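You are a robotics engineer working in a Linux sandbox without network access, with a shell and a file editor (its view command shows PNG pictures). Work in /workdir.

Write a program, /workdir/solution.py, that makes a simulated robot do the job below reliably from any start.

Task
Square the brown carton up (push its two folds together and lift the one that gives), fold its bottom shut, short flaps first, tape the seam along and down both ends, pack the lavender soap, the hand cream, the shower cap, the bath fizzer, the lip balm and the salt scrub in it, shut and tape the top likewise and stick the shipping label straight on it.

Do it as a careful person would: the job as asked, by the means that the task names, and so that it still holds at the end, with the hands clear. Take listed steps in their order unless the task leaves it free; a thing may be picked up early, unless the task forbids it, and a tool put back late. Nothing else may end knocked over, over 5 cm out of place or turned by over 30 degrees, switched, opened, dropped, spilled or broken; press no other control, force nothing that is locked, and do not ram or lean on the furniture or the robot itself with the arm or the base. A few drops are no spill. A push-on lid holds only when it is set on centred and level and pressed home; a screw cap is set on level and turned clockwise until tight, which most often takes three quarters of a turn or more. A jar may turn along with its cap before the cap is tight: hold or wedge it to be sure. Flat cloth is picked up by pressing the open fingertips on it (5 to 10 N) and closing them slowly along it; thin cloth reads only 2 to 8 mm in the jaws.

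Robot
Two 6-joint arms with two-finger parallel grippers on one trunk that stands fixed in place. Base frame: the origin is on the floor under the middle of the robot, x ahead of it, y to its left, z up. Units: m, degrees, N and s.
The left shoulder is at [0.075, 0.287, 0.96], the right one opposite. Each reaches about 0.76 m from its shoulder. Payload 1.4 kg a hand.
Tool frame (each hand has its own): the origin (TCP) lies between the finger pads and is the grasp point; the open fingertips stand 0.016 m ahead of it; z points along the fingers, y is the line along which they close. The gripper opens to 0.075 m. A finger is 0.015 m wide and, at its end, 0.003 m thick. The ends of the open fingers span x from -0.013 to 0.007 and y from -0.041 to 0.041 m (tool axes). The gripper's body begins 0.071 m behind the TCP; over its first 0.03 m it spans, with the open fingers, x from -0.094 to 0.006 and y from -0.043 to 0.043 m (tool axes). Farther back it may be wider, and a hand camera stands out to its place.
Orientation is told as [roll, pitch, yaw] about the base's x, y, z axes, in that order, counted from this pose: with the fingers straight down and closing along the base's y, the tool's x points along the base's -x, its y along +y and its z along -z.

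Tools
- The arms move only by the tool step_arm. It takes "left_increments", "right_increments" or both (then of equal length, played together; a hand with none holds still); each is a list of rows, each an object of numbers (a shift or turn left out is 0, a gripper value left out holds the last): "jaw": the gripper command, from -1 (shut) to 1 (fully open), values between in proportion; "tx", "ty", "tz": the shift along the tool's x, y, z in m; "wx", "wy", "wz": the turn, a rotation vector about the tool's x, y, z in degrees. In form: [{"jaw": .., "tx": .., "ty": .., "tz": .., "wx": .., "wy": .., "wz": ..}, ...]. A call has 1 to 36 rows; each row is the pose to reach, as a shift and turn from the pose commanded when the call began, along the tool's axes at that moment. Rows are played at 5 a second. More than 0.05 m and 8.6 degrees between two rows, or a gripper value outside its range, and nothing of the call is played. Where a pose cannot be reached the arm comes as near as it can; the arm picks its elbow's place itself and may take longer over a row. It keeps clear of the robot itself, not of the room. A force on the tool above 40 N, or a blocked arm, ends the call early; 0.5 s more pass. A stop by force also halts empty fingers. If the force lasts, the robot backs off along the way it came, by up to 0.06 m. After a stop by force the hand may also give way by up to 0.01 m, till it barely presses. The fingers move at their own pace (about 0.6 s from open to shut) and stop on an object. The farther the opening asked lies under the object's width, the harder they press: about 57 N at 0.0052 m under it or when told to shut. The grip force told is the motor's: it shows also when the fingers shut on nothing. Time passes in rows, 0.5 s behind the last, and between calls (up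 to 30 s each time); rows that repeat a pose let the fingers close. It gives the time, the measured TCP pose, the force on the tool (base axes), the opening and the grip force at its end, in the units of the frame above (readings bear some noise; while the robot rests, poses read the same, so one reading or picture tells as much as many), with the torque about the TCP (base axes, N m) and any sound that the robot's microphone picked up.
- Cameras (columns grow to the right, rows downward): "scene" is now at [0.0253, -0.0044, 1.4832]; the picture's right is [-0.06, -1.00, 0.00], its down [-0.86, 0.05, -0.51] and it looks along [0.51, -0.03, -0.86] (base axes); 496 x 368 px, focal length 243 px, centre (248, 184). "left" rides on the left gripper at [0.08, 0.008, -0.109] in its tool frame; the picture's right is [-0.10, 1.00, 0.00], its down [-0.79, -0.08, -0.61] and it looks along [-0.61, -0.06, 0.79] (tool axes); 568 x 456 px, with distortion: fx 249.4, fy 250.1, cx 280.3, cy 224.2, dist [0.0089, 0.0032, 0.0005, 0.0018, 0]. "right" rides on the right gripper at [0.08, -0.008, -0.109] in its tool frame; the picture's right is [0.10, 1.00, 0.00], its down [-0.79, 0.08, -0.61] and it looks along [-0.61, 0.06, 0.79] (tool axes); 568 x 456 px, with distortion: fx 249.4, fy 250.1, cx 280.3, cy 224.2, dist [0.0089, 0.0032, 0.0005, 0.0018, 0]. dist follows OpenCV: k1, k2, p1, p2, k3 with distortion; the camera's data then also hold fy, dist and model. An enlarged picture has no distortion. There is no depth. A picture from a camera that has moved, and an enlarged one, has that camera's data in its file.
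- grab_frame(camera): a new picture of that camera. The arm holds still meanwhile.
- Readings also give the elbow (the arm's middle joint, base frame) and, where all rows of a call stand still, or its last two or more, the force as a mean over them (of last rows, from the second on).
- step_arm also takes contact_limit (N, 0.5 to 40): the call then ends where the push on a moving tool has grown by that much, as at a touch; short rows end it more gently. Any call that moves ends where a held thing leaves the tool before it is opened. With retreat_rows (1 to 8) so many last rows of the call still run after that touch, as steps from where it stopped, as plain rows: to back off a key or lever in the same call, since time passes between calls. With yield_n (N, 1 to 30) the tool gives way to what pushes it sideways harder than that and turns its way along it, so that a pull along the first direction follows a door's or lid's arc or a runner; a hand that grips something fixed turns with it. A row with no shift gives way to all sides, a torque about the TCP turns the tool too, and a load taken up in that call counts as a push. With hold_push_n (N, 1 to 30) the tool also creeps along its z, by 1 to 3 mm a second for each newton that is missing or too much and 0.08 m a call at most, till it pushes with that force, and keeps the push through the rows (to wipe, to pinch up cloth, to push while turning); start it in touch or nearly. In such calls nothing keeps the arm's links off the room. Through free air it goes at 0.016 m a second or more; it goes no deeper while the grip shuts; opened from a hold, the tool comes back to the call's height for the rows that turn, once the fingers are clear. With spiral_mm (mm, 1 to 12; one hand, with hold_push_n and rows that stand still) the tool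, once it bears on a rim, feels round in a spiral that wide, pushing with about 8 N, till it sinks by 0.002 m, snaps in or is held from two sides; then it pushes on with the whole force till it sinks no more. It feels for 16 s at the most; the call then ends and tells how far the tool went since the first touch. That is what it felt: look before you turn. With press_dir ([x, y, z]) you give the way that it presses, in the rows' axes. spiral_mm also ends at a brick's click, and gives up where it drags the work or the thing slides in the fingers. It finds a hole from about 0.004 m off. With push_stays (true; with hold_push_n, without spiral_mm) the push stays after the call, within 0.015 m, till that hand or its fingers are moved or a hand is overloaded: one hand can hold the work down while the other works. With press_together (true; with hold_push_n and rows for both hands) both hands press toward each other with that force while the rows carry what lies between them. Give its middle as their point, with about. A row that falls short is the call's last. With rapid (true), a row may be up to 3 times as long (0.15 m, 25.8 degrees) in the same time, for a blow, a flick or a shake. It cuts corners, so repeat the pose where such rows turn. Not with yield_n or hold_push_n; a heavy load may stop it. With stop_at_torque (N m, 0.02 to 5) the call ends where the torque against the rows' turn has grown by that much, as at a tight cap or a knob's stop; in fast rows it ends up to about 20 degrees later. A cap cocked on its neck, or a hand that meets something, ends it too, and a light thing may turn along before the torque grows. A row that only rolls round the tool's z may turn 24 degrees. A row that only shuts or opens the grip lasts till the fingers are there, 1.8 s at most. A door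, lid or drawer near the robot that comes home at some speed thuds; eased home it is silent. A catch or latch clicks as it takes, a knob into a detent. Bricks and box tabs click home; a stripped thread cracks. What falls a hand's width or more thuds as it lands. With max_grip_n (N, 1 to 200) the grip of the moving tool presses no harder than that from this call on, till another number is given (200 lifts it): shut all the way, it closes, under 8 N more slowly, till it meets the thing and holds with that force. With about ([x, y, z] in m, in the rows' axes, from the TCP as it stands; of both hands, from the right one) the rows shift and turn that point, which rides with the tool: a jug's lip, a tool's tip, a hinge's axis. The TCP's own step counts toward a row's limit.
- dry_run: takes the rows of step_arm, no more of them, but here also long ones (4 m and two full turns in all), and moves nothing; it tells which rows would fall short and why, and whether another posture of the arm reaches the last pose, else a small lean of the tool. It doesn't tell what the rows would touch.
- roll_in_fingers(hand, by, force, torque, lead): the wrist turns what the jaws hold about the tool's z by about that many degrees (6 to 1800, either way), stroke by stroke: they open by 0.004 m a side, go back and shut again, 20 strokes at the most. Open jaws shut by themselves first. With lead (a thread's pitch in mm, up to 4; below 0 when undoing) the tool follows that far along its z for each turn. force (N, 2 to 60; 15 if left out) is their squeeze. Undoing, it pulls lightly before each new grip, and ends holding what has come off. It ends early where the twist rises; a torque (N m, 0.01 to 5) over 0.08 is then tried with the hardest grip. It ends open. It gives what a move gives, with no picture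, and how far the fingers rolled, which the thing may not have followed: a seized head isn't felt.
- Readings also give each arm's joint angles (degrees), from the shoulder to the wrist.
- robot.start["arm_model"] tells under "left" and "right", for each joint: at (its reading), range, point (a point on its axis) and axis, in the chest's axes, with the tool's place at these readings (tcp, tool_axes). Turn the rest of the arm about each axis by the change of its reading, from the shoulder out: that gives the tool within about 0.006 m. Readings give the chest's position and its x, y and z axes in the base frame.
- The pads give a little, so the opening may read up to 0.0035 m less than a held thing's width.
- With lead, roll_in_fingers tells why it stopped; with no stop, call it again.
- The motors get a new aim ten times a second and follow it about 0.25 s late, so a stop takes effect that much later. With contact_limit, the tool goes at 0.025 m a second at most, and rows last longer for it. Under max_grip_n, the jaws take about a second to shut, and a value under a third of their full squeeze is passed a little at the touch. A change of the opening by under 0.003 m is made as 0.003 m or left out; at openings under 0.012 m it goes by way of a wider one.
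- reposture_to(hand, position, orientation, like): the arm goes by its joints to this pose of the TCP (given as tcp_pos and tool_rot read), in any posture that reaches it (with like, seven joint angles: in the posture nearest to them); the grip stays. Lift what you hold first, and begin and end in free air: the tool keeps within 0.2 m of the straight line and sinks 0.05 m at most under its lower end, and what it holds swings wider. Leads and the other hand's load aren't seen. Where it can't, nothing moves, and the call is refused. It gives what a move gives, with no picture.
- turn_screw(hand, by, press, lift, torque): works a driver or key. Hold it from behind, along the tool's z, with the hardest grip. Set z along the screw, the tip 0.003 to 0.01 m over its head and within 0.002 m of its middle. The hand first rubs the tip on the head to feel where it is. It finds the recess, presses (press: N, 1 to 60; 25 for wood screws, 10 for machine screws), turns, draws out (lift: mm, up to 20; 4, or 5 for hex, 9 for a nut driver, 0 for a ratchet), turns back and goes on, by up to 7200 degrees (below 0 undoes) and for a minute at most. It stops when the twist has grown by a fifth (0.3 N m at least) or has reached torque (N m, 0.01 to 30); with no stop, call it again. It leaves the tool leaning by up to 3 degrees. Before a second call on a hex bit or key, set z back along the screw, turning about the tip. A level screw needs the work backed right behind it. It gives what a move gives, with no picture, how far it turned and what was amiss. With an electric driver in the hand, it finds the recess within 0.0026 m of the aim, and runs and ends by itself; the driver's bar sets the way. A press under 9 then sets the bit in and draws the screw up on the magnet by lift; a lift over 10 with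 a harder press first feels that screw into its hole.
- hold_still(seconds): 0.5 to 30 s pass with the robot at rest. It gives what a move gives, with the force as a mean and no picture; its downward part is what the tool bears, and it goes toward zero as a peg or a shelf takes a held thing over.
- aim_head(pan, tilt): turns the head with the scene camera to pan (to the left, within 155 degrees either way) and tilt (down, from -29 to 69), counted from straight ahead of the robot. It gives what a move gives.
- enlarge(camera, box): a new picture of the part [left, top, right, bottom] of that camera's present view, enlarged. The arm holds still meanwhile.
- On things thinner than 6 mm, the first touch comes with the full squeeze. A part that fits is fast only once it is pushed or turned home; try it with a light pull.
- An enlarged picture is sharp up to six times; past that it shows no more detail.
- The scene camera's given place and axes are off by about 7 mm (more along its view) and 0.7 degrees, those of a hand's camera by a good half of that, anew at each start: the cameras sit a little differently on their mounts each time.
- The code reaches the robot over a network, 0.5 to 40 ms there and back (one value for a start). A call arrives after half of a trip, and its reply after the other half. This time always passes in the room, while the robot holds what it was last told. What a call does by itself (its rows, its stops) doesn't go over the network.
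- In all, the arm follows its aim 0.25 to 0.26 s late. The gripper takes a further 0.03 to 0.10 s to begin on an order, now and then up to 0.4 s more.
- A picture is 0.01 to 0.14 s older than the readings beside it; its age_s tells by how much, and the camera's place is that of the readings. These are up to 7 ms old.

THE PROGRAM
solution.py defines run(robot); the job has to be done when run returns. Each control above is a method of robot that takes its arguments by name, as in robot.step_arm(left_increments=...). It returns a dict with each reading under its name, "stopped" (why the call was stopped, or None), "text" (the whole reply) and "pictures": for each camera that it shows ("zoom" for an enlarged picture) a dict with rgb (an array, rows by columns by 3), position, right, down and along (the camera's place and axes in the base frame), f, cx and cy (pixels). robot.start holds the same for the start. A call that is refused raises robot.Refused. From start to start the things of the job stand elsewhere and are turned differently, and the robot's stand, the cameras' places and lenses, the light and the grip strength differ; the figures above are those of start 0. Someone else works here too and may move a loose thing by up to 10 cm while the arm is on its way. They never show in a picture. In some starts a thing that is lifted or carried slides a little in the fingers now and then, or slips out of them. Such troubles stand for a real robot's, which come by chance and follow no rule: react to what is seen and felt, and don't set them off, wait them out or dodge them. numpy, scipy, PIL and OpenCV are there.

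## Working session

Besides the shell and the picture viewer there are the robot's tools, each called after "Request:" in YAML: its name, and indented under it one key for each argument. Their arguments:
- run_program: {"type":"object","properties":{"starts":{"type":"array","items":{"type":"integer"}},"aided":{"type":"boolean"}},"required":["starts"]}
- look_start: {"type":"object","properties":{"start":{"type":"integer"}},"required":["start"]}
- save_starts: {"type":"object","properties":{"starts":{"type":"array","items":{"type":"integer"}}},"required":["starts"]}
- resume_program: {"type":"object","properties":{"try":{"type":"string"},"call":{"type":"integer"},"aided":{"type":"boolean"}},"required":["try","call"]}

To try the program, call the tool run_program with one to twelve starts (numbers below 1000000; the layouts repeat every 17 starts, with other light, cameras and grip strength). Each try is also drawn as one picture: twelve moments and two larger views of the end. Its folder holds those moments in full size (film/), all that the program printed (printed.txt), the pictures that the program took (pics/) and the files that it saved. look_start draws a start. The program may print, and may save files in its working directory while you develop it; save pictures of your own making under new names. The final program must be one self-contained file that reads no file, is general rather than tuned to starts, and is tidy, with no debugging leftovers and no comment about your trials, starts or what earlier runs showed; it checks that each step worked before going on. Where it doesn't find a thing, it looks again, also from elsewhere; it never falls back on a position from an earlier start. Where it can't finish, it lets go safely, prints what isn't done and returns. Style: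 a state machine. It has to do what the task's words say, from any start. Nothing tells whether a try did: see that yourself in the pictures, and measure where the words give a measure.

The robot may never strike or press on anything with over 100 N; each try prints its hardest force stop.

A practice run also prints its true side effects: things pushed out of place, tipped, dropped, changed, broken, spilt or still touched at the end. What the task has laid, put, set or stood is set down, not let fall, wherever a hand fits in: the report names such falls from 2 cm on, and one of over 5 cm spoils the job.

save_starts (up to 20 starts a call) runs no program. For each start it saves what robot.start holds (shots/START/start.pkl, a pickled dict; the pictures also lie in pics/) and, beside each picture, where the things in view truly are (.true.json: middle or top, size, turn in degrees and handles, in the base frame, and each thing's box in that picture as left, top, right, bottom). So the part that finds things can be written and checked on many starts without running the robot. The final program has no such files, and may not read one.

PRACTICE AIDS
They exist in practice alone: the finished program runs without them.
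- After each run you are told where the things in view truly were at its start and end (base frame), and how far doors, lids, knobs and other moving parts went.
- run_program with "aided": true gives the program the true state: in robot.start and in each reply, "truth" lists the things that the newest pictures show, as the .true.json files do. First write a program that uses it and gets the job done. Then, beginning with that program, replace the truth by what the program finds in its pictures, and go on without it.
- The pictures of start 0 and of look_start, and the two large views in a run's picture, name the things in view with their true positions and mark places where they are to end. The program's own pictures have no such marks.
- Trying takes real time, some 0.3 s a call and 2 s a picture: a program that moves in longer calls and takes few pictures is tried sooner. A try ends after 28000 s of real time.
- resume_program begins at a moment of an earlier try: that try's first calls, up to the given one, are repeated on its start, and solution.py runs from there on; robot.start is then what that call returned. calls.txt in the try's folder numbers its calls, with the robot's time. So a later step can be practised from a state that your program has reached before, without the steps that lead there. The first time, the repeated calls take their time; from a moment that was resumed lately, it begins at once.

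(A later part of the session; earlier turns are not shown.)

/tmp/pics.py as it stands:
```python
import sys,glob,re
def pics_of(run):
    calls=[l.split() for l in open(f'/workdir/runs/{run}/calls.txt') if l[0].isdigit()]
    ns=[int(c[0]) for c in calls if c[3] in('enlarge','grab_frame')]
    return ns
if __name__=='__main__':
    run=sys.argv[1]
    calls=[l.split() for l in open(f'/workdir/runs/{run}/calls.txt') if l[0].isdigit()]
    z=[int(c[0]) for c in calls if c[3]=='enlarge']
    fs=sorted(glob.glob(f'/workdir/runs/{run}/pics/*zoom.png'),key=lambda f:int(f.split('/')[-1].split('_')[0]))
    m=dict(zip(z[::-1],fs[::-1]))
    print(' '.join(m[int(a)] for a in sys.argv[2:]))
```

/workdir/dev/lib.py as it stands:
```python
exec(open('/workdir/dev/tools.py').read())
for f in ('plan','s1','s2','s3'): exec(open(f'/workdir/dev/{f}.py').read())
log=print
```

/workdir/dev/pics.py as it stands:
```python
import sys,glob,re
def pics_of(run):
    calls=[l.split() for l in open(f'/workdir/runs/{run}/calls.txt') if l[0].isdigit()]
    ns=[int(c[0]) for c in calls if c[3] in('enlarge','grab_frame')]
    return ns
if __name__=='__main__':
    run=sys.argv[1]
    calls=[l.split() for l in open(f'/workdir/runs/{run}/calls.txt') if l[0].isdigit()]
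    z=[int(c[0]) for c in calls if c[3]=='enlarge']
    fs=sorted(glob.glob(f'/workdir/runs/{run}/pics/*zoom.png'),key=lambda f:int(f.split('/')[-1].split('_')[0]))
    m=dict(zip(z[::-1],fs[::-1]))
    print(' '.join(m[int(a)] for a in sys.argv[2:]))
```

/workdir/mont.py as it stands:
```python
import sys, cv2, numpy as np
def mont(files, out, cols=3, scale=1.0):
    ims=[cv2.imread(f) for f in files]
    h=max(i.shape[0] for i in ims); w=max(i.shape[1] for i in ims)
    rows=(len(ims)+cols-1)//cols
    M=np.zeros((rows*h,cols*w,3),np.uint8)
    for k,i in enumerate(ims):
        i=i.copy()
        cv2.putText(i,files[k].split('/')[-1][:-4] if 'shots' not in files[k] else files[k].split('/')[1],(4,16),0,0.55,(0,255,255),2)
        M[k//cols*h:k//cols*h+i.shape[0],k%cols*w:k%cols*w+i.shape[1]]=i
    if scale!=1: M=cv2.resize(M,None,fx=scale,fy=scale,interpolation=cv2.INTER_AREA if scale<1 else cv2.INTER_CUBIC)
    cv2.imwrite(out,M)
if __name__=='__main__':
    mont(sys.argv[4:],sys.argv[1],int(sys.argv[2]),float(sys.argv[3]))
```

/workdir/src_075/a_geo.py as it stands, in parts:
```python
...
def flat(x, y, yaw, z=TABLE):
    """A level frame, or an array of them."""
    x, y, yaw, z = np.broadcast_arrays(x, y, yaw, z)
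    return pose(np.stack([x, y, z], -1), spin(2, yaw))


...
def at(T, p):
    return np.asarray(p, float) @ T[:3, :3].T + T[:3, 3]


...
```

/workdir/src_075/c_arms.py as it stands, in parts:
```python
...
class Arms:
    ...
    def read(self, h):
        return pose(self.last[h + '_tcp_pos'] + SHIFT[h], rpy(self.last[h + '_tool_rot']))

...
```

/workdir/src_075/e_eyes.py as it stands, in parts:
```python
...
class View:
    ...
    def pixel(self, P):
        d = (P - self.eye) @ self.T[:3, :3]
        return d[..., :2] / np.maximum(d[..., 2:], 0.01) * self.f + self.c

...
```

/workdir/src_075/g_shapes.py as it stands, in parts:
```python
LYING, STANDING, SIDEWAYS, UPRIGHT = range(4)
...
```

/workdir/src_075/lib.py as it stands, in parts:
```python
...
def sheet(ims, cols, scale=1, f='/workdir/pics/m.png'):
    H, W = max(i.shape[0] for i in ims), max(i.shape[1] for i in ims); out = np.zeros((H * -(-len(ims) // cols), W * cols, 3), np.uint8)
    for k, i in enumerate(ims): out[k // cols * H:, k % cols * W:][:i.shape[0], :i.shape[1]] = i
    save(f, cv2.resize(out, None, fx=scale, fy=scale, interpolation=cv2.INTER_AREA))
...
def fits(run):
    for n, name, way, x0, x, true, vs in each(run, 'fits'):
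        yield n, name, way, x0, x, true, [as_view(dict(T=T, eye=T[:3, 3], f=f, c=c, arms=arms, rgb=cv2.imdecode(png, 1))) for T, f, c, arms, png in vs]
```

```bash
cd /workdir; for r in $(ls -d runs/049* runs/05[0-1]* runs/06[2-7]*); do echo "## $r"; grep -B5 -A1 "heard:.*snap" $r/log.txt | cut -c1-150 | sed 's/| r.*//'; done 2>/dev/null | head -70
```

```text
## runs/049_start11
[252] (-0.07, 0.192, 0) l [-118    1  181] e[-48   1 -10] 10d F[  9   2 -10] w22 
       [358  86 866]y-144t90 bB=90 bw=92 fB=90 lB=90 rB=90 rw=88 {'name': 'red tape gun', 'centre': [0.281, -0.066, 1.07], 'yaw': -146.0, 'tilt': 90, 
       [358  86 866]y-144t90 bB=90 bw=92 fB=90 lB=90 rB=90 rw=88 {'name': 'red tape gun', 'centre': [0.281, -0.066, 1.07], 'yaw': -146.0, 'tilt': 90, 
MARK top 254
   choose right 2070 room 34 clear 15 apart 9000
   call 255 | heard: snap
[259] aside l [-55  48 142] e[ 15  48 -50] 11d F[ 0 -1 -2] w22 
## runs/050_start11
[269] (0.126, 0.121, 64) l [110   0 128] e[-16   0   7] 1d F[-2  0 -2] w22 
       [345  79 866]y-143t90 bB=90 bw=92 fB=90 lB=90 lw=88 rB=90 red tape gun [579 146 984] y-144 t91 z[ 859 1108]
       [345  79 866]y-143t90 bB=90 bw=92 fB=90 lB=90 lw=88 rB=90 red tape gun [579 146 984] y-144 t91 z[ 859 1108]
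MARK down 271
[272] (0.128, 0.121, 50) l [111  -1 124] e[-17  -1   3] 1d F[-3  0  0] w22 
   call 273 | heard: snap
[273] (0.132, 0.119, 40) l [112   1 125] e[-20   1   6] 1d F[-6  3  1] w22 
## runs/051_start11
[267] [ 0.126  0.104 62.   ] l [113   1 101] e[0 1 1] 0d F[-1 -1 -1] w22 
[268] [ 0.126  0.104 62.   ] l [113  -1  99] e[-1 -1  0] 0d F[-3  0  0] w22 
[269] [ 0.128  0.104 50.   ] l [107   3 100] e[-9  3  1] 2d F[-7  2  1] w22 
[270] [ 0.13   0.102 40.   ] l [110   2  99] e[-9  2  2] 1d F[-9  3  0] w22 
[271] [ 0.134  0.1   33.   ] l [123  -5 102] e[ 1 -5  7] 2d F[-5  0 -1] w22 
   call 272 | heard: snap
[272] ('hover', (np.float64(0.1655), 0.22599999999999998, 35)) l [157  -1 217] e[ 3 -1 -4] 0d F[-2  1  0] w22 
## runs/062_start11
MARK ready 612
   call 618 | heard: rip
[618] [-0.126  0.043  0.   ] l [-130   -3   44] e[-4 -3  1] 1d F[5 1 2] w22 
[619] [-0.126  0.043  0.   ] l [-129   -2   44] e[-4 -2  2] 1d F[3 1 0] w22 
[620] [-0.126  0.063  0.   ] l [-129   -7   69] e[ 0 -7  6] 2d F[4 2 3] w22 
   call 621 | heard: snap, rip
[621] [-0.126  0.083  0.   ] l [-129   -3   85] e[ 0 -3  2] 1d F[3 2 3] w22 
--
[642] [ 0.126  0.091 62.   ] l [112  -2 104] e[-10  -2  17] 4d F[ 1 -1 -1] w22 
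[643] [ 0.126  0.091 62.   ] l [111  -5 105] e[-11  -5  18] 4d F[-7  0 -4] w22 
[644] [ 0.126  0.068 62.   ] l [111 -14 105] e[  0 -14  42] 7d F[ -6  -3 -11] w22 
[645] [ 0.126  0.048 62.   ] l [117 -27  99] e[  6 -27  55] 12d F[ -8  -2 -18] w22 
[646] [ 0.126  0.031 62.   ] l [122 -29  89] e[ 11 -29  63] 16d F[-11  -1 -19] w24 
   call 647 | heard: snap, rip
[647] [ 0.126  0.031 62.   ] l [114   6  22] e[ 3  6 -5] 3d F[-2  1  1] w22 
[648] [ 0.128  0.031 50.   ] l [114  12  13] e[  1  12 -13] 4d F[-8  1  3] w22 
[649] [ 0.13   0.029 40.   ] l [122  -2  24] e[ 6 -2 -1] 1d F[-6  3  1] w22 
[650] [ 0.134  0.027 33.   ] l [132  -4  27] e[12 -4  4] 2d F[-4  1  0] w22 
   call 651 | heard: snap
[651] ('hover', (np.float64(0.1655), 0.1528, 35)) l [157  -6 153] e[ 6 -6  4] 1d F[-1 -1  2] w22 
## runs/063_start11
[623] [-0.126  0.043  0.   ] l [-129    0   43] e[-4  0  0] 1d F[6 3 1] w22 
[624] [-0.126  0.043  0.   ] l [-129    0   42] e[-4  0  0] 0d F[ 2  1 -2] w22 
       [380  59 792]y36t90 bT=90 bw=91 fT=90 lT=90 lw=89 red tape gun [ 288 -114  927] y-40 t91 z[ 772 1081] rw=89
[626] [-0.126  0.053  0.   ] l [-130   -3   55] e[ 0 -3  2] 1d F[3 1 3] w22 
       [380  59 792]y36t90 bT=90 bw=91 fT=90 lT=90 lw=89 red tape gun [ 288 -115  939] y-43 t92 z[ 785 1094] rw=89
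   call 628 | heard: snap, rip
[628] [-0.126  0.063  0.   ] l [-130   -2   65] e[-1 -2  2] 1d F[5 0 4] w22 
## runs/064_start11
## runs/065_start11
## runs/066_start11
   call 240 | heard: rip
[240]  l [-133   -3  137] e[ 0 -3  2] 1d F[6 1 2] w22
[241]  l [-133   -1  152] e[ 0 -1  2] 0d F[4 0 3] w22
[242]  l [-151    0  150] e[2 0 0] 0d F[-1 -2 -1] w22
[243]  l [-168    0  149] e[ 0  0 -1] 0d F[-1 -2  1] w22
   call 244 | heard: snap
       [349  81 866]y-144t90 bB=90 bw=92 fB=90 fT=2 rB=90 red tape gun [398 488 920] y-55 t1 z[889 951] rw=88
## runs/067_start11
[645] [ 0.126  0.087 62.   ] l [119   1  84] e[-3  1  1] 0d F[-4  2  1] w22 
[646] [ 0.126  0.068 62.   ] l [119   0  68] e[1 0 5] 0d F[-1 -2 -2] w22 
   call 647 | heard: rip
[647] [ 0.126  0.051 62.   ] l [119  -2  48] e[ 0 -2  2] 0d F[-1 -4 -1] w22 
[648] [ 0.126  0.051 62.   ] l [120  -3  48] e[ 1 -3  1] 1d F[-7  1 -2] w22 
   call 649 | heard: snap, rip
```

```bash
cd /workdir; python3 mont.py pics/m.png 3 1 $(python3 dev/pics.py 075_start11 394 411 443 452 454 460 785 804) runs/075_start11/film/11*
```

```text
(no output)
```

View /workdir/pics/m.png

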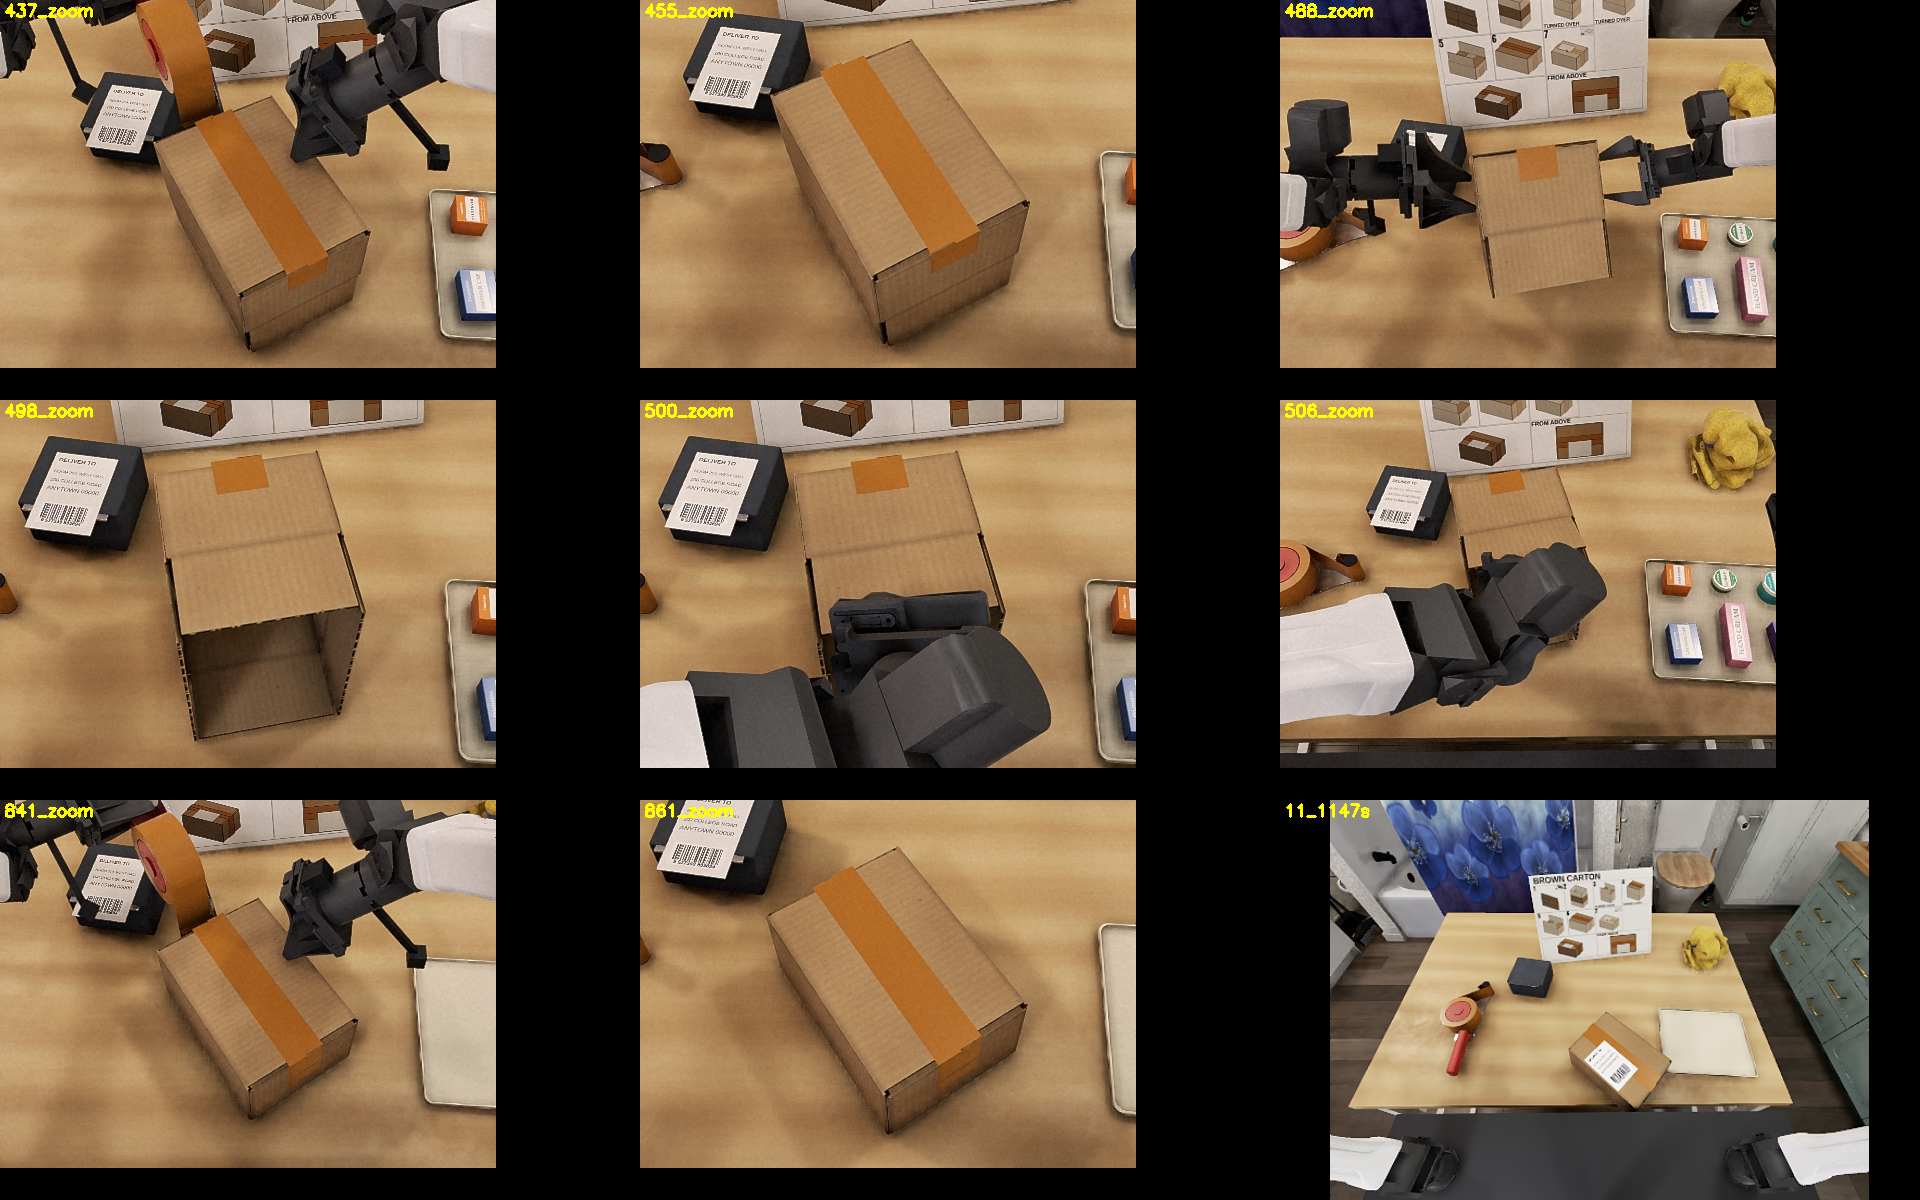

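```bash
cd /workdir; cat > /tmp/v.py <<'E'
exec(open('/workdir/src/lib.py').read())
ims=[]
for run,ns in (('075_start11',(470,804)),('075_start5',None),('075_start10',None)):
    F=[f for f in fits(run) if f[1]=='carton' and f[2]==UPRIGHT]
    for n,name,way,x0,x,true,vs in (F[0],F[-1]):
        v=vs[0]; S=flat(*x[:3]); ys,zs=np.meshgrid(np.linspace(.09,-.09,360),np.linspace(.12,-.01,260))
        P=at(S,np.stack([np.full(ys.shape,-.1135),ys,zs],-1).reshape(-1,3)); uv=v.pixel(P).reshape(260,360,2).astype(np.float32)
        ims.append(np.clip(cv2.remap(v.rgb,uv[...,0],uv[...,1],cv2.INTER_CUBIC)*1.5,0,255).astype(np.uint8))
sheet(ims[::2]+ims[1::2],3,1)
E
python3 /tmp/v.py
```

```text
(no output)
```

View /workdir/pics/m.png

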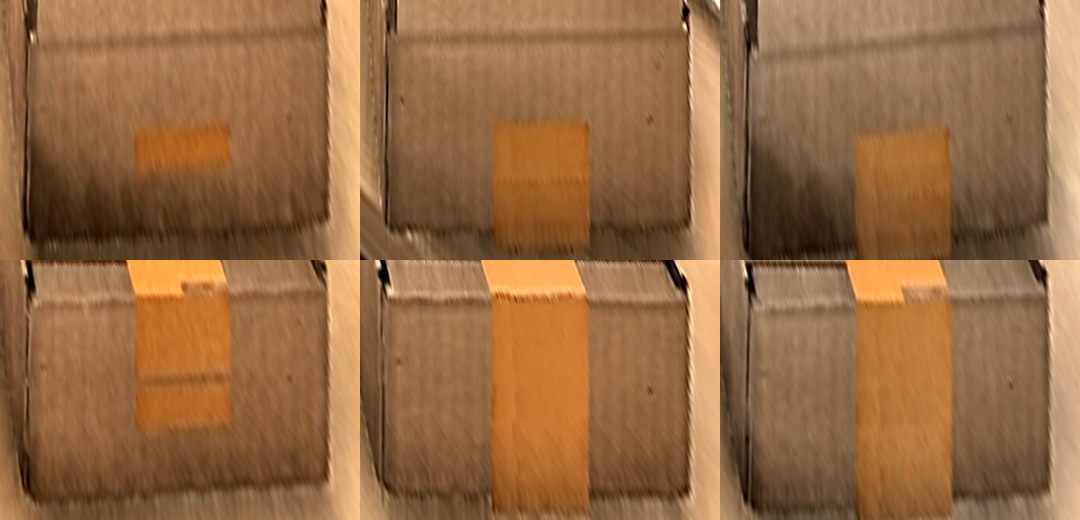

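```bash
cd /workdir; sed -n 186,229p runs/075_start11/log.txt | sed 's/| r \[.*//; s/np.float64//g' | cut -c1-150; echo; for s in 5 10; do grep -n "heard" runs/075_start$s/log.txt | cut -d: -f2- | tr -d '\n' | sed 's/   call//g; s/| heard://g'; echo; done;  grep -n "heard" runs/075_start11/log.txt | cut -d: -f2- | tr -d '\n' | sed 's/   call//g; s/| heard://g'
```

```text
[362] [-0.126  0.13   0.   ] l [-125    0  129] e[ 1  0 -1] 1d F[ 4 -1  0] w22 
[363] [-0.126  0.13   0.   ] l [-125    1  129] e[0 1 0] 0d F[ 2 -1  2] w22 
      [364] snap 407 26 29 89 90 90 nan 90
[365] [-0.126  0.145  0.   ] l [-126   -5  148] e[ 0 -5  3] 1d F[4 0 2] w22 
   call 366 | heard: rip
[366] [-0.126  0.158  0.   ] l [-125   -2  161] e[ 0 -2  3] 1d F[ 5 -2  1] w22 
[367] [-0.126  0.17   0.   ] l [-124   -2  172] e[ 2 -2  2] 1d F[3 1 2] w22 
[368] ('hover', (-0.092, 0.1915, 0)) l [-91  -1 193] e[ 1 -1  2] 1d F[ 0 -2  0] w22 
[369] [-0.09  0.19  0.  ] l [-90  -3 194] e[ 0 -3  4] 1d F[ 1 -1 -1] w22 
   call 370 | heard: rip
[370] [-0.09  0.19  0.  ] l [-89  -3 195] e[ 0 -3  5] 1d F[ 2 -2 -3] w22 
[371] [-0.09  0.19  0.  ] l [-91  -2 195] e[-1 -2  5] 0d F[ 0  2 -8] w22 
   call 372 | heard: rip
[372] [-0.076  0.192  0.   ] l [-79  -1 194] e[-3 -1 -2] 1d F[ 2 -2 -5] w22 
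      [373] snap 407 26 29 89 90 90 90 90
   choose step_aside right 1421 room 37 clear 18 apart 60
   call 379 | heard: rip
[379] [-0.04   0.192  8.   ] l [-30   1 195] e[10  1 -2] 2d F[ 1 -2 -3] w22 
   call 380 | heard: rip
[380] [-0.01   0.192 19.   ] l [-11   1 195] e[-1  1 -1] 0d F[ 1 -2 -6] w22 
   call 381 | heard: rip
[381] [ 0.02   0.192 30.   ] l [ 15   3 194] e[-6  3 -2] 2d F[ 4 -2 -6] w22 
   call 382 | heard: rip
[382] [ 0.05   0.192 42.   ] l [ 49   1 194] e[-1  1 -3] 1d F[ 3 -3 -7] w22 
   call 383 | heard: rip
[383] [ 0.075  0.192 52.   ] l [ 74   1 193] e[-1  1 -3] 0d F[ 2 -1 -6] w22 
   call 384 | heard: rip
[384] [ 0.098  0.192 62.   ] l [ 98   0 193] e[ 0  0 -3] 0d F[ 5 -2 -5] w22 
[385] [ 0.106  0.192 62.   ] l [107   0 193] e[ 1  0 -4] 0d F[ 5 -2 -2] w22 
[387] ('hover', ((0.1295), 0.15999999999999998, 62)) l [129   3 164] e[ 0  3 -1] 1d F[ 4 -2 -1] w22 
[388] [ 0.126  0.16  62.   ] l [127   1 161] e[ 2  1 -4] 0d F[-7  2  1] w22 
[389] [ 0.126  0.16  62.   ] l [128   1 163] e[ 2  1 -2] 0d F[-2  0  0] w22 
[390] [ 0.126  0.16  62.   ] l [128   0 164] e[ 2  0 -1] 0d F[-4  1  2] w22 
[391] [ 0.126  0.146 62.   ] l [128   0 150] e[ 0  0 -1] 0d F[-2  0 -2] w22 
[392] [ 0.126  0.134 62.   ] l [128   0 137] e[ 0  0 -3] 0d F[ 1 -2 -1] w22 
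   call 393 | heard: snap, rip
[393] [ 0.126  0.134 62.   ] l [128   0 137] e[ 0  0 -3] 0d F[-5  0  0] w22 
      [394] snap 407 24 29 89 90 90 90 90
[395] [ 0.128  0.134 50.   ] l [127   2 140] e[-2  2  0] 1d F[-7  2 -1] w22 
[396] [ 0.13   0.134 40.   ] l [125   3 140] e[-7  3  0] 1d F[-5  2  0] w22 
[397] [ 0.134  0.134 33.   ] l [128   1 139] e[-8  1 -1] 1d F[-2  1  0] w22 
[398] [ 0.138  0.134 26.   ] l [131   2 140] e[-9  2  1] 1d F[-4  2  1] w22 
   call 399 | heard: snap
[400] ('hover', ((0.1655), 0.22599999999999998, 35)) l [168  -1 230] e[ 1 -1 -1] 0d F[ 4 -2  2] w22 

 367  rip 372  rip 373  snap 434  rip 436  rip 444  rip 451  rip 452  rip 453  rip 454  rip 455  rip 456  rip 474  snap 853  rip 857  rip 860  rip 863  rip 870  rip 871  rip 872  rip 873  rip 874  rip 875  rip 883  rip 887  snap
 326  rip 330  rip 333  rip 340  rip 347  rip 348  rip 349  rip 350  rip 351  rip 352  rip 359  rip 362  rip 366  snap 737  rip, snap, rip 740  rip 742  rip 750  rip 757  rip 758  rip 759  rip 760  rip 761  rip 762  rip 769  rip 772  rip 773  snap
 366  rip 370  rip 372  rip 379  rip 380  rip 381  rip 382  rip 383  rip 384  rip 393  snap, rip 399  snap 758  rip 764  rip 771  rip 772  rip 773  rip 774  rip 775  rip 776  rip 796  snap
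```

```bash
cd /workdir/src; sed -n 1,118p e_eyes.py; cat f_fit.py
```

```text
# ------------------------------------------------------------------- sight

class View:
    """A picture freed of distortion, the camera's pose, and the balls that stand for the arms in it."""

    def __init__(self, picture, T, arms):
        self.T, self.eye, self.arms = T, T[:3, 3], arms
        self.f, self.c = V(picture['f'], picture.get('fy', picture['f'])), V(picture['cx'], picture['cy']) - 0.5
        self.rgb, self.nearest, self.tints = np.ascontiguousarray(picture['rgb'], np.uint8), None, {}
        if 'dist' in picture:
            K = np.array([[self.f[0], 0, self.c[0]], [0, self.f[1], self.c[1]], [0, 0, 1]])
            maps = cv2.initUndistortRectifyMap(K, V(*picture['dist']), None, K, self.rgb.shape[1::-1], cv2.CV_32FC1)
            self.rgb = cv2.remap(self.rgb, *maps, cv2.INTER_CUBIC, borderMode=cv2.BORDER_REPLICATE)

    def pixel(self, P):
        d = (P - self.eye) @ self.T[:3, :3]
        return d[..., :2] / np.maximum(d[..., 2:], 0.01) * self.f + self.c

    def ray(self, uv):
        return np.c_[(uv - self.c) / self.f, np.ones(len(uv))] @ self.T[:3, :3].T

    def shows(self, P, margin=0.007):
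        """Which points lie in the picture and not behind an arm."""
        (O, r), d, uv = self.arms, P - self.eye, self.pixel(P)
        far, apart = np.linalg.norm(d, axis=1, keepdims=True), np.linalg.norm(O - self.eye, axis=1)
        t = d / far @ (O - self.eye).T
        behind = (apart ** 2 - t * t < (r + margin) ** 2) & (t > 0) & (t < far + r) & (apart > r + 0.03)
        return ~behind.any(1) & np.all((uv > 3) & (uv < V(*self.rgb.shape[1::-1]) - 4), 1)

    def edges(self):
        """For twelve directions, at twice the picture's size: the distance to the nearest edge that runs so, in eighths of a pixel."""
        if self.nearest is None:
            fine = cv2.resize(np.log(self.rgb.astype(np.float32) + 25), None, fx=2, fy=2, interpolation=cv2.INTER_CUBIC)
            fine = cv2.GaussianBlur(fine, (0, 0), 1.5)
            dx, dy = (cv2.Sobel(fine, -1, *d) / 4 for d in ((1, 0), (0, 1)))
            a, b = (cv2.GaussianBlur(m.mean(2), (0, 0), 1) for m in (dx * dx - dy * dy, 2 * dx * dy))
            steep, across = np.hypot(a, b) ** 0.5, np.arctan2(b, a) / 2
            least = max(0.011, 2.2 * np.median(steep))
            edge = cv2.Canny(*((steep * f(across) * 2e4).astype(np.int16) for f in (np.cos, np.sin)), least * 2e4, least * 3.5e4, L2gradient=True) > 0
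            maps = [cv2.distanceTransform(1 - (edge & (np.abs(wrap(np.degrees(across) + 90 - 15 * k, 180)) < 16)).astype(np.uint8), cv2.DIST_L2, 5) for k in range(12)]
            self.nearest = np.minimum(np.array(maps) * 4, 255).astype(np.uint8)
        return self.nearest

    def match(self, P, along, blur):
        """How well points on edges that run along given directions agree with the picture; blur is in metres."""
        nearest, uv = self.edges(), self.pixel(P)
        d = self.pixel(P + 0.002 * along) - uv
        k = np.rint(np.arctan2(d[..., 1], d[..., 0]) * 12 / np.pi).astype(int)
        u, v = (np.clip((uv[..., i] * 2 + 1).astype(int), 0, nearest.shape[2 - i] - 1) for i in (0, 1))
        width = max(1.2, blur * self.f[0] / np.linalg.norm(P.reshape(-1, 3)[::17].mean(0) - self.eye))
        bell = np.exp(-0.5 * (np.arange(256) / 8 / min(width, 14)) ** 2)
        return bell[nearest[k % 12, v, u]] - 0.4 * bell[nearest[(k + 6) % 12, v, u]]

    def tinted(self, P, paint, blur):
        """How much the picture has of a paint (hue, least saturation) round the points."""
        key = paint, max(1, round(blur * self.f[0] / np.linalg.norm(P.reshape(-1, 3)[0] - self.eye)))
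        if key not in self.tints:
            hue, saturation, light = cv2.cvtColor(self.rgb.astype(np.float32), cv2.COLOR_RGB2HSV).transpose(2, 0, 1)
            tint = np.clip((saturation - paint[1]) / 0.1, 0, 1) * np.exp(-(wrap(hue - paint[0]) / 24) ** 4) * (light > 35)
            self.tints[key] = cv2.GaussianBlur(tint, (0, 0), key[1])
        u, v = np.moveaxis(np.clip(self.pixel(P) + 0.5, 0, V(*self.rgb.shape[1::-1]) - 1).astype(int), -1, 0)
        return self.tints[key][v, u]

    def colour(self, P):
        u, v = np.clip(self.pixel(P) + 0.5, 0, V(*self.rgb.shape[1::-1]) - 1).astype(int).T
        return cv2.blur(self.rgb, (5, 5))[v, u] + 1.0

    def features(self):
        keys, signs = cv2.SIFT_create(1500, contrastThreshold=0.02).detectAndCompute(cv2.cvtColor(self.rgb, cv2.COLOR_RGB2GRAY), None)
        uv = np.array([k.pt for k in keys]) - 0.25
        ok = self.shows(self.eye + 3 * self.ray(uv), 0.012)
        return (uv[ok] - self.c) / self.f, np.sqrt(signs[ok] / signs[ok].sum(1, keepdims=True))


def given_pose(picture):
    R = np.column_stack([picture['right'], picture['down'], picture['along']])
    return pose(picture['position'], Rotation.from_matrix(R).as_matrix())


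def nudge(v):
    return pose(v[:3], Rotation.from_rotvec(v[3:]).as_matrix())


def differ(A, B):
    """Shifts and turns from the poses B to the poses A."""
    return np.c_[A[:, :3, 3] - B[:, :3, 3], rotvec(A[:, :3, :3] @ B[:, :3, :3].transpose(0, 2, 1))].ravel()


def find_tracks(found, P, slack):
    """Spots that show in three pictures or more: for each sighting its picture, its spot and its direction.

    The camera poses P may be off by the slack (radians)."""
    rays = [np.c_[xy, np.ones(len(xy))] @ T[:3, :3].T for (xy, _), T in zip(found, P)]
    rays = [(u / np.linalg.norm(u, axis=1, keepdims=True)).astype(np.float32) for u in rays]
    first, pairs = np.cumsum([0] + [len(u) for u in rays]), []
    for i, j in zip(*np.triu_indices(len(P), 1)):
        base = (P[j, :3, 3] - P[i, :3, 3]).astype(np.float32)
        if base.any():
            across = np.cross(base, rays[i])
            off = np.abs(across / np.linalg.norm(across, axis=1, keepdims=True) @ rays[j].T)
            possible = (off < slack) & (rays[j] @ base < (rays[i] @ base)[:, None] + slack * np.linalg.norm(base))
        else:
            possible = rays[i] @ rays[j].T > np.cos(0.004)
        alike = found[i][1] @ found[j][1].T * possible
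        a, b = np.arange(len(alike)), alike.argmax(1)
        best, mutual = alike[a, b], alike.argmax(0)[b] == a
        alike[a, b] = 0
        ok = np.flatnonzero(mutual & (1 - best < 0.55 * (1 - np.maximum(alike.max(1), 0.84))))
        if slack > 0.05:
            agree = cv2.findEssentialMat(found[i][0][ok], found[j][0][b[ok]], np.eye(3), cv2.RANSAC, 0.99, 0.004, 300)[1] if len(ok) >= 12 else None
            ok = ok[agree[:, 0] > 0] if agree is not None and agree.sum() >= 12 else ok[:0]
        if len(ok) >= 4:
            pairs.append(np.c_[first[i] + ok, first[j] + b[ok]])
    if len(pairs) < len(P):
        raise Trouble('the pictures have too little in common')
    pairs = np.concatenate(pairs)
    spot = connected_components(sparse.coo_matrix((np.ones(len(pairs)), pairs.T), (first[-1],) * 2), directed=False)[1]
    picture = np.repeat(np.arange(len(P)), np.diff(first))
class Solid:
    """A box or an upright cylinder between two corners: points on its edges, the edges' directions, and its faces."""

    def __init__(self, lo, hi, round=False, step=0.009, frame=np.eye(4)):
        middle, half, self.box = (V(*lo) + V(*hi)) / 2, (V(*hi) - V(*lo)) / 2, (frame, lo, hi)
        if round:
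            a = np.linspace(0, 360, int(6.3 * half[0] / step) + 6, endpoint=False)
            out = np.c_[cos(a), sin(a), 0 * a]
            P, D = np.r_[out + Z, out - Z], np.tile(np.cross(Z, out), (2, 1))
            N = np.r_[out, [Z, -Z]]
        else:
            counts = np.rint(2 * half / step).astype(int)
            rows = [(np.roll([(2 * i + 1) / n - 1, a, b], k), np.eye(3)[k]) for k, n in enumerate(counts) for i in range(n) for a in (-1, 1) for b in (-1, 1)]
            (P, D), N = np.array(rows).transpose(1, 0, 2), np.r_[np.eye(3), -np.eye(3)]
        self.points, self.along, self.normals = at(frame, middle + P * half), D @ frame[:3, :3].T, N @ frame[:3, :3].T
        self.offsets = self.normals @ at(frame, middle) + np.linalg.norm(N * half, axis=1) - 0.0006

    def above(self, z):
        """Leaves out the edges up to a height."""
        self.points, self.along = (a[self.points[:, 2] > z] for a in (self.points, self.along))
        return self

    def hides(self, eye, P):
        """Which points lie in or behind it."""
        gap_to_face, rate = self.offsets - self.normals @ eye, (P - eye) @ self.normals.T + 1e-12
        enter = np.where(rate < 0, gap_to_face / rate, 0).max(1)
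        return enter < np.minimum(np.where(rate > 0, gap_to_face / rate, 1).min(1), 1)


class Shape:
    """A thing made of solids. frames(x) places them for rows x of its measures, which begin with x, y and heading.

    Its size is about its radius; the paint, if it has a telling one, is a hue and the least saturation."""

    def __init__(self, solids, size, paint=None, frames=None, z=TABLE):
        self.solids, self.size, self.paint, self.z = solids, size, paint, z
        self.frames = frames or (lambda x: np.repeat(flat(*x.T[:3], z + x[:, 3:].sum(1))[:, None], len(solids), 1))
        self.count = sum(len(s.points) for s in solids)

    def points(self, x, keep=None):
        parts = np.split(np.ones(self.count, bool) if keep is None else keep, np.cumsum([len(s.points) for s in self.solids])[:-1])
        frames = self.frames(x).transpose(1, 0, 3, 2)
        return (np.concatenate([s.points[k] @ F[:, :3, :3] + F[:, 3:, :3] for s, k, F in zip(self.solids, parts, frames)], 1),
                np.concatenate([s.along[k] @ F[:, :3, :3] for s, k, F in zip(self.solids, parts, frames)], 1))

    def middle(self, x):
        return self.points(x[None])[0][0].mean(0)

    def blocks(self, x):
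        return [block(F @ s.box[0], *s.box[1:]) for s, F in zip(self.solids, self.frames(x[None])[0])]

    def hides(self, x, eye, P):
        return np.any([s.hides(at(inv(F), eye), at(inv(F), P)) for s, F in zip(self.solids, self.frames(x[None])[0])], 0)

    def visible(self, view, x, others=()):
        """The points that show past the arms and the other things; with None for these, all that face the camera."""
        P = self.points(x[None])[0][0]
        keep = ~np.any([shape.hides(y, view.eye, P) for shape, y in [(self, x), *(others or ())]], 0)
        if others is not None:
            keep[keep] = view.shows(P[keep])
        return keep

    def agreement(self, view, rows, keep, blur):
        P, along = self.points(rows, keep)
        edges = view.match(P, along, blur).mean(1)
        if self.paint is None:
            return edges
        return 0.75 * edges + 0.5 * np.minimum(view.tinted(P + 0.15 * (P.mean(1, keepdims=True) - P), self.paint, blur).mean(1), 0.5)

    def scores(self, views, rows, x, blur, others=(), most=400):
        """For rows of measures near x: the sum of the agreement of the points that show; and how many these are."""
        total, count = np.zeros(len(rows)), 0
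        for view in views:
            keep = self.visible(view, x, others)
            shown = keep.sum()
            if shown:
                keep[np.random.default_rng(0).permutation(np.flatnonzero(keep))[most:]] = False
                total += shown * np.concatenate([self.agreement(view, rows[k:k + 500], keep, blur) for k in range(0, len(rows), 500)])
            count += shown
        return total, count

    def rate(self, views, x, others=()):
        """How much speaks for the measures x, their mean agreement with the pictures, and the number of points that show."""
        total, count = self.scores(views, x[None], x, 0.0012, others, self.count)
        return total[0] - 0.15 * count, total[0] / max(count, 1), count

    def refine(self, views, x, spread, others=(), blur=0.006):
        """Draws measures round x again and again, each time closer about the best ones."""
        rng, centre, width = np.random.default_rng(0), x, spread
        for blur in np.geomspace(blur, 0.001, 9):
            rows = x + width * rng.normal(size=(60 + 25 * np.count_nonzero(spread), len(x)))
            total, count = self.scores(views, rows, x, blur, others, 300)
            total -= 0.15 * (((rows - centre) / (spread + 1e-9)) ** 2).sum(1)
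            best = rows[np.argsort(-total)[:len(rows) // 12]]
            x, width = best.mean(0), 0.7 * best.std(0) + 0.35 * width
        return x

    def search(self, views, x, reach, spread=(), others=(), tries=4):
        """The best fit within the reach (x, y, heading) of x; the spread is that of its further measures."""
        step = 0.012 * min(1, self.size / 0.06) * V(1, 1, 70 / self.size)
        xs, ys, turns = (np.arange(-int(r / s), int(r / s) + 1) * s for r, s in zip(reach, step))
        moves, middle = np.stack(np.meshgrid(xs, ys, 0), -1).reshape(-1, 3), self.middle(x)
        if self.paint and len(moves) > 200:
            moves = moves[np.argsort(-sum(view.tinted(middle + moves, self.paint, self.size / 2) for view in views))[:200]]
        groups, wide = [], max(reach[:2]) > 0.05
        for group in np.array_split(turns, 1 + int(reach[2] / 15)):
            rows = x + np.pad((moves[:, None] + group[:, None] * Z).reshape(-1, 3), ((0, 0), (0, len(x) - 3)))
            total, count = self.scores(views, rows, np.r_[x[:2], x[2] + group.mean(), x[3:]], step[0] / 2, None if wide else others, 130)
            groups.append((rows, total / max(count, 1)))
        (rows, total), found = map(np.concatenate, zip(*groups)), []
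        for _ in range(min(tries, len(rows))):
            best = rows[total.argmax()]
            total[np.all(np.abs(rows - best)[:, :3] < 1.6 * step, 1)] = -np.inf
            found.append(self.refine(views, best, np.r_[0.6 * step * (V(*reach) > 0), spread, np.zeros(len(x))][:len(x)], others, step[0] / 2))
        return max(found, key=lambda y: self.rate(views, y, others)[0])
```

```bash
cd /workdir/src; cat l_flip.py m_pack.py; sed -n '/^def stand_up/,$p' i_square.py
```

```text
# -------------------------------------------------- turning the carton over

SQUEEZE, OFF = 13, 0.022     # with what force the hands hold it, and from how far they close in


def body_frame(S, pitch):
    """The middle of the walls of a carton with a shut bottom: it stands on its open flaps at pitch 0 and on its end wall at 90."""
    corners = np.array([[x, 0, z] for x in (-HALF[0] - CARD, HALF[0] + CARD) for z in (-WALL / 2 - FLAP, WALL / 2 + CARD)])
    return S @ pose(-Z * (corners @ spin(1, pitch).T)[:, 2].min(), spin(1, pitch))


def body_block(B):
    return block(B, (-0.114, -0.079, -0.126), (0.114, 0.079, 0.054))


def clasps(g, h, start, goal, tilt, steps):
    """The way of the carton's middle from start to goal, the merit of a hand's best grip for it, and that grip's tool poses.

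    Both open fingertips are on a long wall. They grip only where they stand nearly square on it: the left ones do so
    for tipping, and the right ones are a pivot."""
    shares = np.linspace(0, 1, steps)
    way = np.array([shifted(body_frame(blend(start, goal, s), tilt * s), 0.012 * Z * (tilt > 0)) for s in shares])
    leans = (-12, 12) if tilt and h == 'left' else (-30, -22, -12, 12, 22, 35, 50)
    roll, a, b = np.array([(roll, a, b) for roll in range(0, 360, 10) for a in leans for b in leans if a * b > 0]).T[..., None]
    R = spin(1, roll) @ axes(-SIDE[h] * Y, x=Z) @ spin(1, a + (b - a) * shares)
    T = way @ pose(V(0 if tilt else -0.045, SIDE[h] * (HALF[1] + CARD), -0.005) - R @ TIP - 0.007 * np.sign(a)[..., None] * R[..., 0], R)
    ends = T[:, [0, -1]].copy()
    ends[..., :3, 3] += SIDE[h] * OFF * way[[0, -1], :3, 1]
    cost = np.abs(np.diff(ik(h, T)[0], axis=1)).max((1, 2)) * steps / 1000 + np.abs(T[:, 0, 2, 1]) * (tilt == 0) / 2
    merit = merits(g, h, np.concatenate([T, ends], 1), [[body_block(B)] for B in (*way, way[0], way[-1])], 0.05, cost=cost)
    log('   clasp', h, brief(spot_of(goal)), tilt, merit.max().round(2), *[round(v[merit.argmax()] * k) for v, k in zip(g.spared, (1, 1000))]) if steps > 3 else 0  # dev
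    return way, merit.max(), T[merit.argmax()]


def tipping_place(g):
    """Where the hands can best tip the carton onto its end wall."""
    rows = np.array([(x, y, yaw) for x in (0.36, 0.39, 0.42, 0.45) for y in (-0.02, 0.015, 0.05, 0.085, 0.12) for yaw in (2, 11)])
    body = Solid((-0.13, -0.08, 0), (0.115, 0.08, 0.075), step=0.025).points
    costs = crowding(g, g.carton, flat(*rows.T), body, []) + (((rows - (0.41, 0.02, 11)) / (0.15, 0.25, 40)) ** 2).sum(1)
    return max(((min(clasps(g, h, flat(*rows[k]), flat(*rows[k]), 90, 3)[1] for h in HANDS) - costs[k], k, flat(*rows[k])) for k in np.argsort(costs)[:12]))[2]


def carry(g, goal, tilt):
    """Both hands take the standing carton by its long walls, and slide it to the goal or tip it onto its far end wall there."""
    grips = {}
    for h in HANDS:
        way, _, grips[h] = clasps(g, h, g.carton.frame, goal, tilt, 10 if tilt else 4)
        if tilt:
            grips[h] = [shifted(grips[h][0], -0.012 * Z), *grips[h], shifted(grips[h][-1], -0.012 * Z)]
    way = [way[0], *way, way[-1]] if tilt else way

    def press(k, off, force, v):
        for h in HANDS:
            g.push[h] = -SIDE[h] * force * way[k][:3, 1]
        g.move({h: shifted(grips[h][k], way[k][:3, 1] * SIDE[h] * off) for h in HANDS}, v=v, w=15)
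        g.show(k, F=way[k])  # dev
        return (g.force('right') - g.force('left')) @ way[k][:3, 1] / 2

    for h in HANDS:
        g.travel(h, shifted(grips[h][0], way[0][:3, 1] * SIDE[h] * OFF), width=0.05)
    g.confirm(g.carton)
    g.carton.expect(g.carton.way + (tilt > 0), goal)
    g.follow({h: [shifted(grips[h][0], way[0][:3, 1] * SIDE[h] * off) for off in (0.013, 0.005)] for h in HANDS}, v=0.05)
    depth = next((d for d in (0, 0.004, 0.008, 0.012) if press(0, -d, SQUEEZE, 0.025) > 0.75 * SQUEEZE), None)
    held = depth is not None
    for k in range(1, len(way)):
        held = held and press(k, -depth, SQUEEZE, 0.05) > 0.4 * SQUEEZE
        if k in (1, 6): g.snap(way[k][:3, 3], 2)  # dev
    g.relax(*HANDS)
    g.move({h: shifted(g.aim[h], way[-1][:3, 1] * SIDE[h] * OFF) for h in HANDS}, v=0.04)
    if not held:
        raise Trouble('the carton has slipped from between the hands')


# ----------------------------------------------------------------- packing

PAD = V(0, 0, 0.008)


def packing_place(g):
    """Where the right hand can best reach into the upright carton."""
    near, O = V(0.37, 0, 30), pose()
    body = Solid((-0.115, -0.08, 0), (0.115, 0.08, 0.075), step=0.025).points
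    tools = [('right', [tip([0.02, -0.028, z], leaning(-10, pitch))], hand_balls(0)) for z, pitch in ((0.06, 5), (0.06, 5), (0.15, 12))]
    tools += [('left', [tip([0.11, 0.02, RIM + FLAP + 0.02], leaning(-30))], hand_balls(0))]

    def cost(rows):
        return crowding(g, g.carton, flat(*rows.T), body, tools, 0.025, 0.03) + (((rows - near) / (0.2, 0.2, 50)) ** 2).sum(1)

    return flat(*cheapest(cost, near, (0.035, 0.035, 10))[0])


def way_in(g, P, good):
    """Tool poses from over the upright carton to a little above the pose P inside it."""
    S = g.carton.frame
    walls = [block(S @ flat(0, 0, 90 * k, 0), (HALF[k % 2], -0.09 - 0.03 * (k % 2), 0), (HALF[k % 2] + 0.02, 0.09 + 0.03 * (k % 2), RIM + FLAP)) for k in range(4)]
    low = 0.042 - good.slot[2] / 2
    ups, shares = np.linspace(RIM + FLAP + 0.012 - good.slot[2], low + 0.012, 4), (1, 0.6, 0.2, 0)
    keys = [(more, back) for more in range(0, 41, 5) for back in (-0.02, 0, 0.02, 0.04)]
    options = [[shifted(about(P, P[:3, 3], S[:3, 1], -more * s), S[:3, :3] @ V(-back * s, -good.slot[1] / 2, up)) for up, s in zip(ups, shares)]
               for more, back in keys]
    hand = np.r_[hand_balls(good.size[1]), g.load['right'].balls]
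    best = choose(g, 'right', options, [walls], hand=hand, cost=V(*[more / 200 + abs(back) for more, back in keys]))
    log('   way', keys[best], ik('right', np.array(options[best] + [P]))[1].round())  # dev
    return options[best] + [shifted(P, low * Z)]


def pick(g, good):
    """The right hand takes a good; gives the pose that this has in the tool's frame."""
    wide, top = good.size[1], good.size[2] / 2
    keys = [(360 * k / good.ways, lean, good.pitch + more) for k in range(good.ways) for lean in (-16, -8, 0, 8, 16) for more in range(-16, 33, 8)]
    grasps = [pose(spin(2, way) @ V(good.ahead, 0, top - 0.01), spin(2, way) @ leaning(lean, pitch)) @ pose(-PAD) for way, lean, pitch in keys]
    cost = V(*[(lean / 25) ** 2 + ((pitch - good.pitch) / 35) ** 2 for _, lean, pitch in keys])
    opening = min(0.075, wide + 0.022)
    best = choose(g, 'right', [[shifted(good.frame @ T, Z * up) for up in (0, 0.06)] for T in grasps], width=opening, cost=cost, but=good)
    log(good.name, keys[best])  # dev
    g.travel('right', shifted(good.frame @ grasps[best], 0.06 * Z), width=opening)
    g.confirm(good, 'right', 0.02)
    T, held = good.frame @ grasps[best], inv(pose([good.ahead, 0, top - 0.01], leaning(0, keys[best][2])) @ pose(-PAD))
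    g.follow({'right': shifted(T, 0.028 * Z)}, v=0.08)
    g.follow({'right': T}, v=0.06)
    g.settle('right', near=0.002)
    g.grip('right', 0, rows=7, max_grip_n=12)
    g.show('grip', ['right'], F=good.frame)  # dev
    if abs(g.width('right') - wide) > 0.008:
        raise Trouble(f'the {good.name} is not between the fingers')
    g.take('right', good, Load(np.c_[at(held, good.corners), np.full(8, 0.005)], 0.06), T)
    g.move({'right': shifted(T, 0.06 * Z)}, v=0.08)
    return held


def pack(g, good):
    """The right hand takes a good and sets it down in the carton."""
    held = pick(g, good)
    g.look(g.carton)
    S, R = g.carton.frame, leaning(10 * np.sign(good.slot[1]), good.pitch)
    spot = good.slot + Z * FLOOR - R @ held[:3, 3]
    spot[2] = good.slot[2] + FLOOR - (at(held, good.corners) @ R.T)[:, 2].min()
    P = S @ pose(spot, R)
    way = way_in(g, P, good)
    g.travel('right', way[0])
    g.confirm(g.carton)
    g.follow({'right': way[:-1]}, v=0.1)
    g.follow({'right': way[-1]}, v=0.06)
    g.settle('right')
    g.show('over', ['right'], F=S)  # dev
    g.move({'right': shifted(P, 0.016 * Z)}, v=0.05)
    g.touch('right', -0.015 * Z, 4, 0.005)
    g.show('down', ['right'], F=S); g.snap(at(S, Z * .1))  # dev
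    g.load['right'] = EMPTY
    g.goods.remove(good)
    g.grip('right', good.size[1] + 0.007, max_grip_n=200)
    g.move({'right': [shifted(g.aim['right'], 0.025 * Z)] + way[:0:-1]}, v=0.08)
    g.move({'right': way[0]})


def stand_up(g, h, way, S):
    """A hand pinches the near flap of the lying carton's top wall, and stands the carton on its far end, at S."""
    carton, blocks = g.carton, g.boxes(g.carton)
    start = flap_edge(carton.shape, carton.x, RIGHT if way == STANDING else 4 + NEAR)
    body = at(inv(start), carton.shape.points(carton.x[None])[0][0, ::9])
    goal = np.r_[spot_of(S), carton.x[3:] if way == STANDING else SHUT_BELOW]
    end = flap_edge(CARTON[way], goal, RIGHT if way == STANDING else FAR)

    def lifted(E):
        P = at(E, body)
        ups = TABLE + np.arange(0.025, 0.11, 0.01) - P[:, 2].min()
        return shifted(E, Z * ups[np.argmax(np.minimum(clearance(P + ups[:, None, None] * Z, np.zeros(len(P)), blocks), 0.015))])

    ways = {slope: [lifted(blend(start @ pose(R=spin(1, slope)), end, s)) for s in np.linspace(0, 1, 7)] + [end] for slope in (26, 34, 42, 50, 57)}
    keys = [(spot, side, slope, flip) for spot in (-0.04, -0.02, 0, 0.02) for side in range(-10, 41, 10) for slope in ways for flip in (1, -1)]
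    options = [[start @ on_flap(h, spot, side, flip, depth, slope) for depth in (-0.02, 0.022)] + [E @ on_flap(h, spot, side, flip) for E in ways[slope]]
               for spot, side, slope, flip in keys]
    cost = V(*[3 * abs(spot + 0.01) + abs(side - 10) / 150 + abs(slope - 38) / 60 for spot, side, slope, _ in keys])
    best = choose(g, h, options, width=0.066, other=g.body(OTHER[h]), cost=cost)
    path, slope = options[best], keys[best][2]
    log('   stand', keys[best])  # dev
    g.travel(h, path[0], width=0.056 + 0.015 * (slope > 42))
    g.confirm(carton)
    g.follow({h: path[:2]})
    for width, ahead, up in ((0.04, 0.001, 0.006), (0.025, 0.004, 0.017), (0, 0.008, 0.033)):
        g.move({h: shifted(path[1], slope / 42 * (ahead * start[:3, 0] + up * Z))}, v=0.03, rest=2, width={h: width})
    g.show('pinched', [h]); g.snap(start[:3, 3], 2)  # dev
    if not 0.0015 < g.width(h) < 0.007:
        raise Trouble('the flap is not between the fingers')
    g.load[h] = Load(mass=0.09)
    carton.expect(way, S)
    g.move({h: path[2:-1]}, v=0.11, w=35)
    g.follow({h: [shifted(path[-1], up * Z) for up in (0.028, 0.022)]}, v=0.05)
    g.touch(h, -0.03 * Z, 5, 0.005)
    g.show('stood', [h]); g.snap(end[:3, 3], 2)  # dev
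    g.load[h] = EMPTY
    release(g, h)
```

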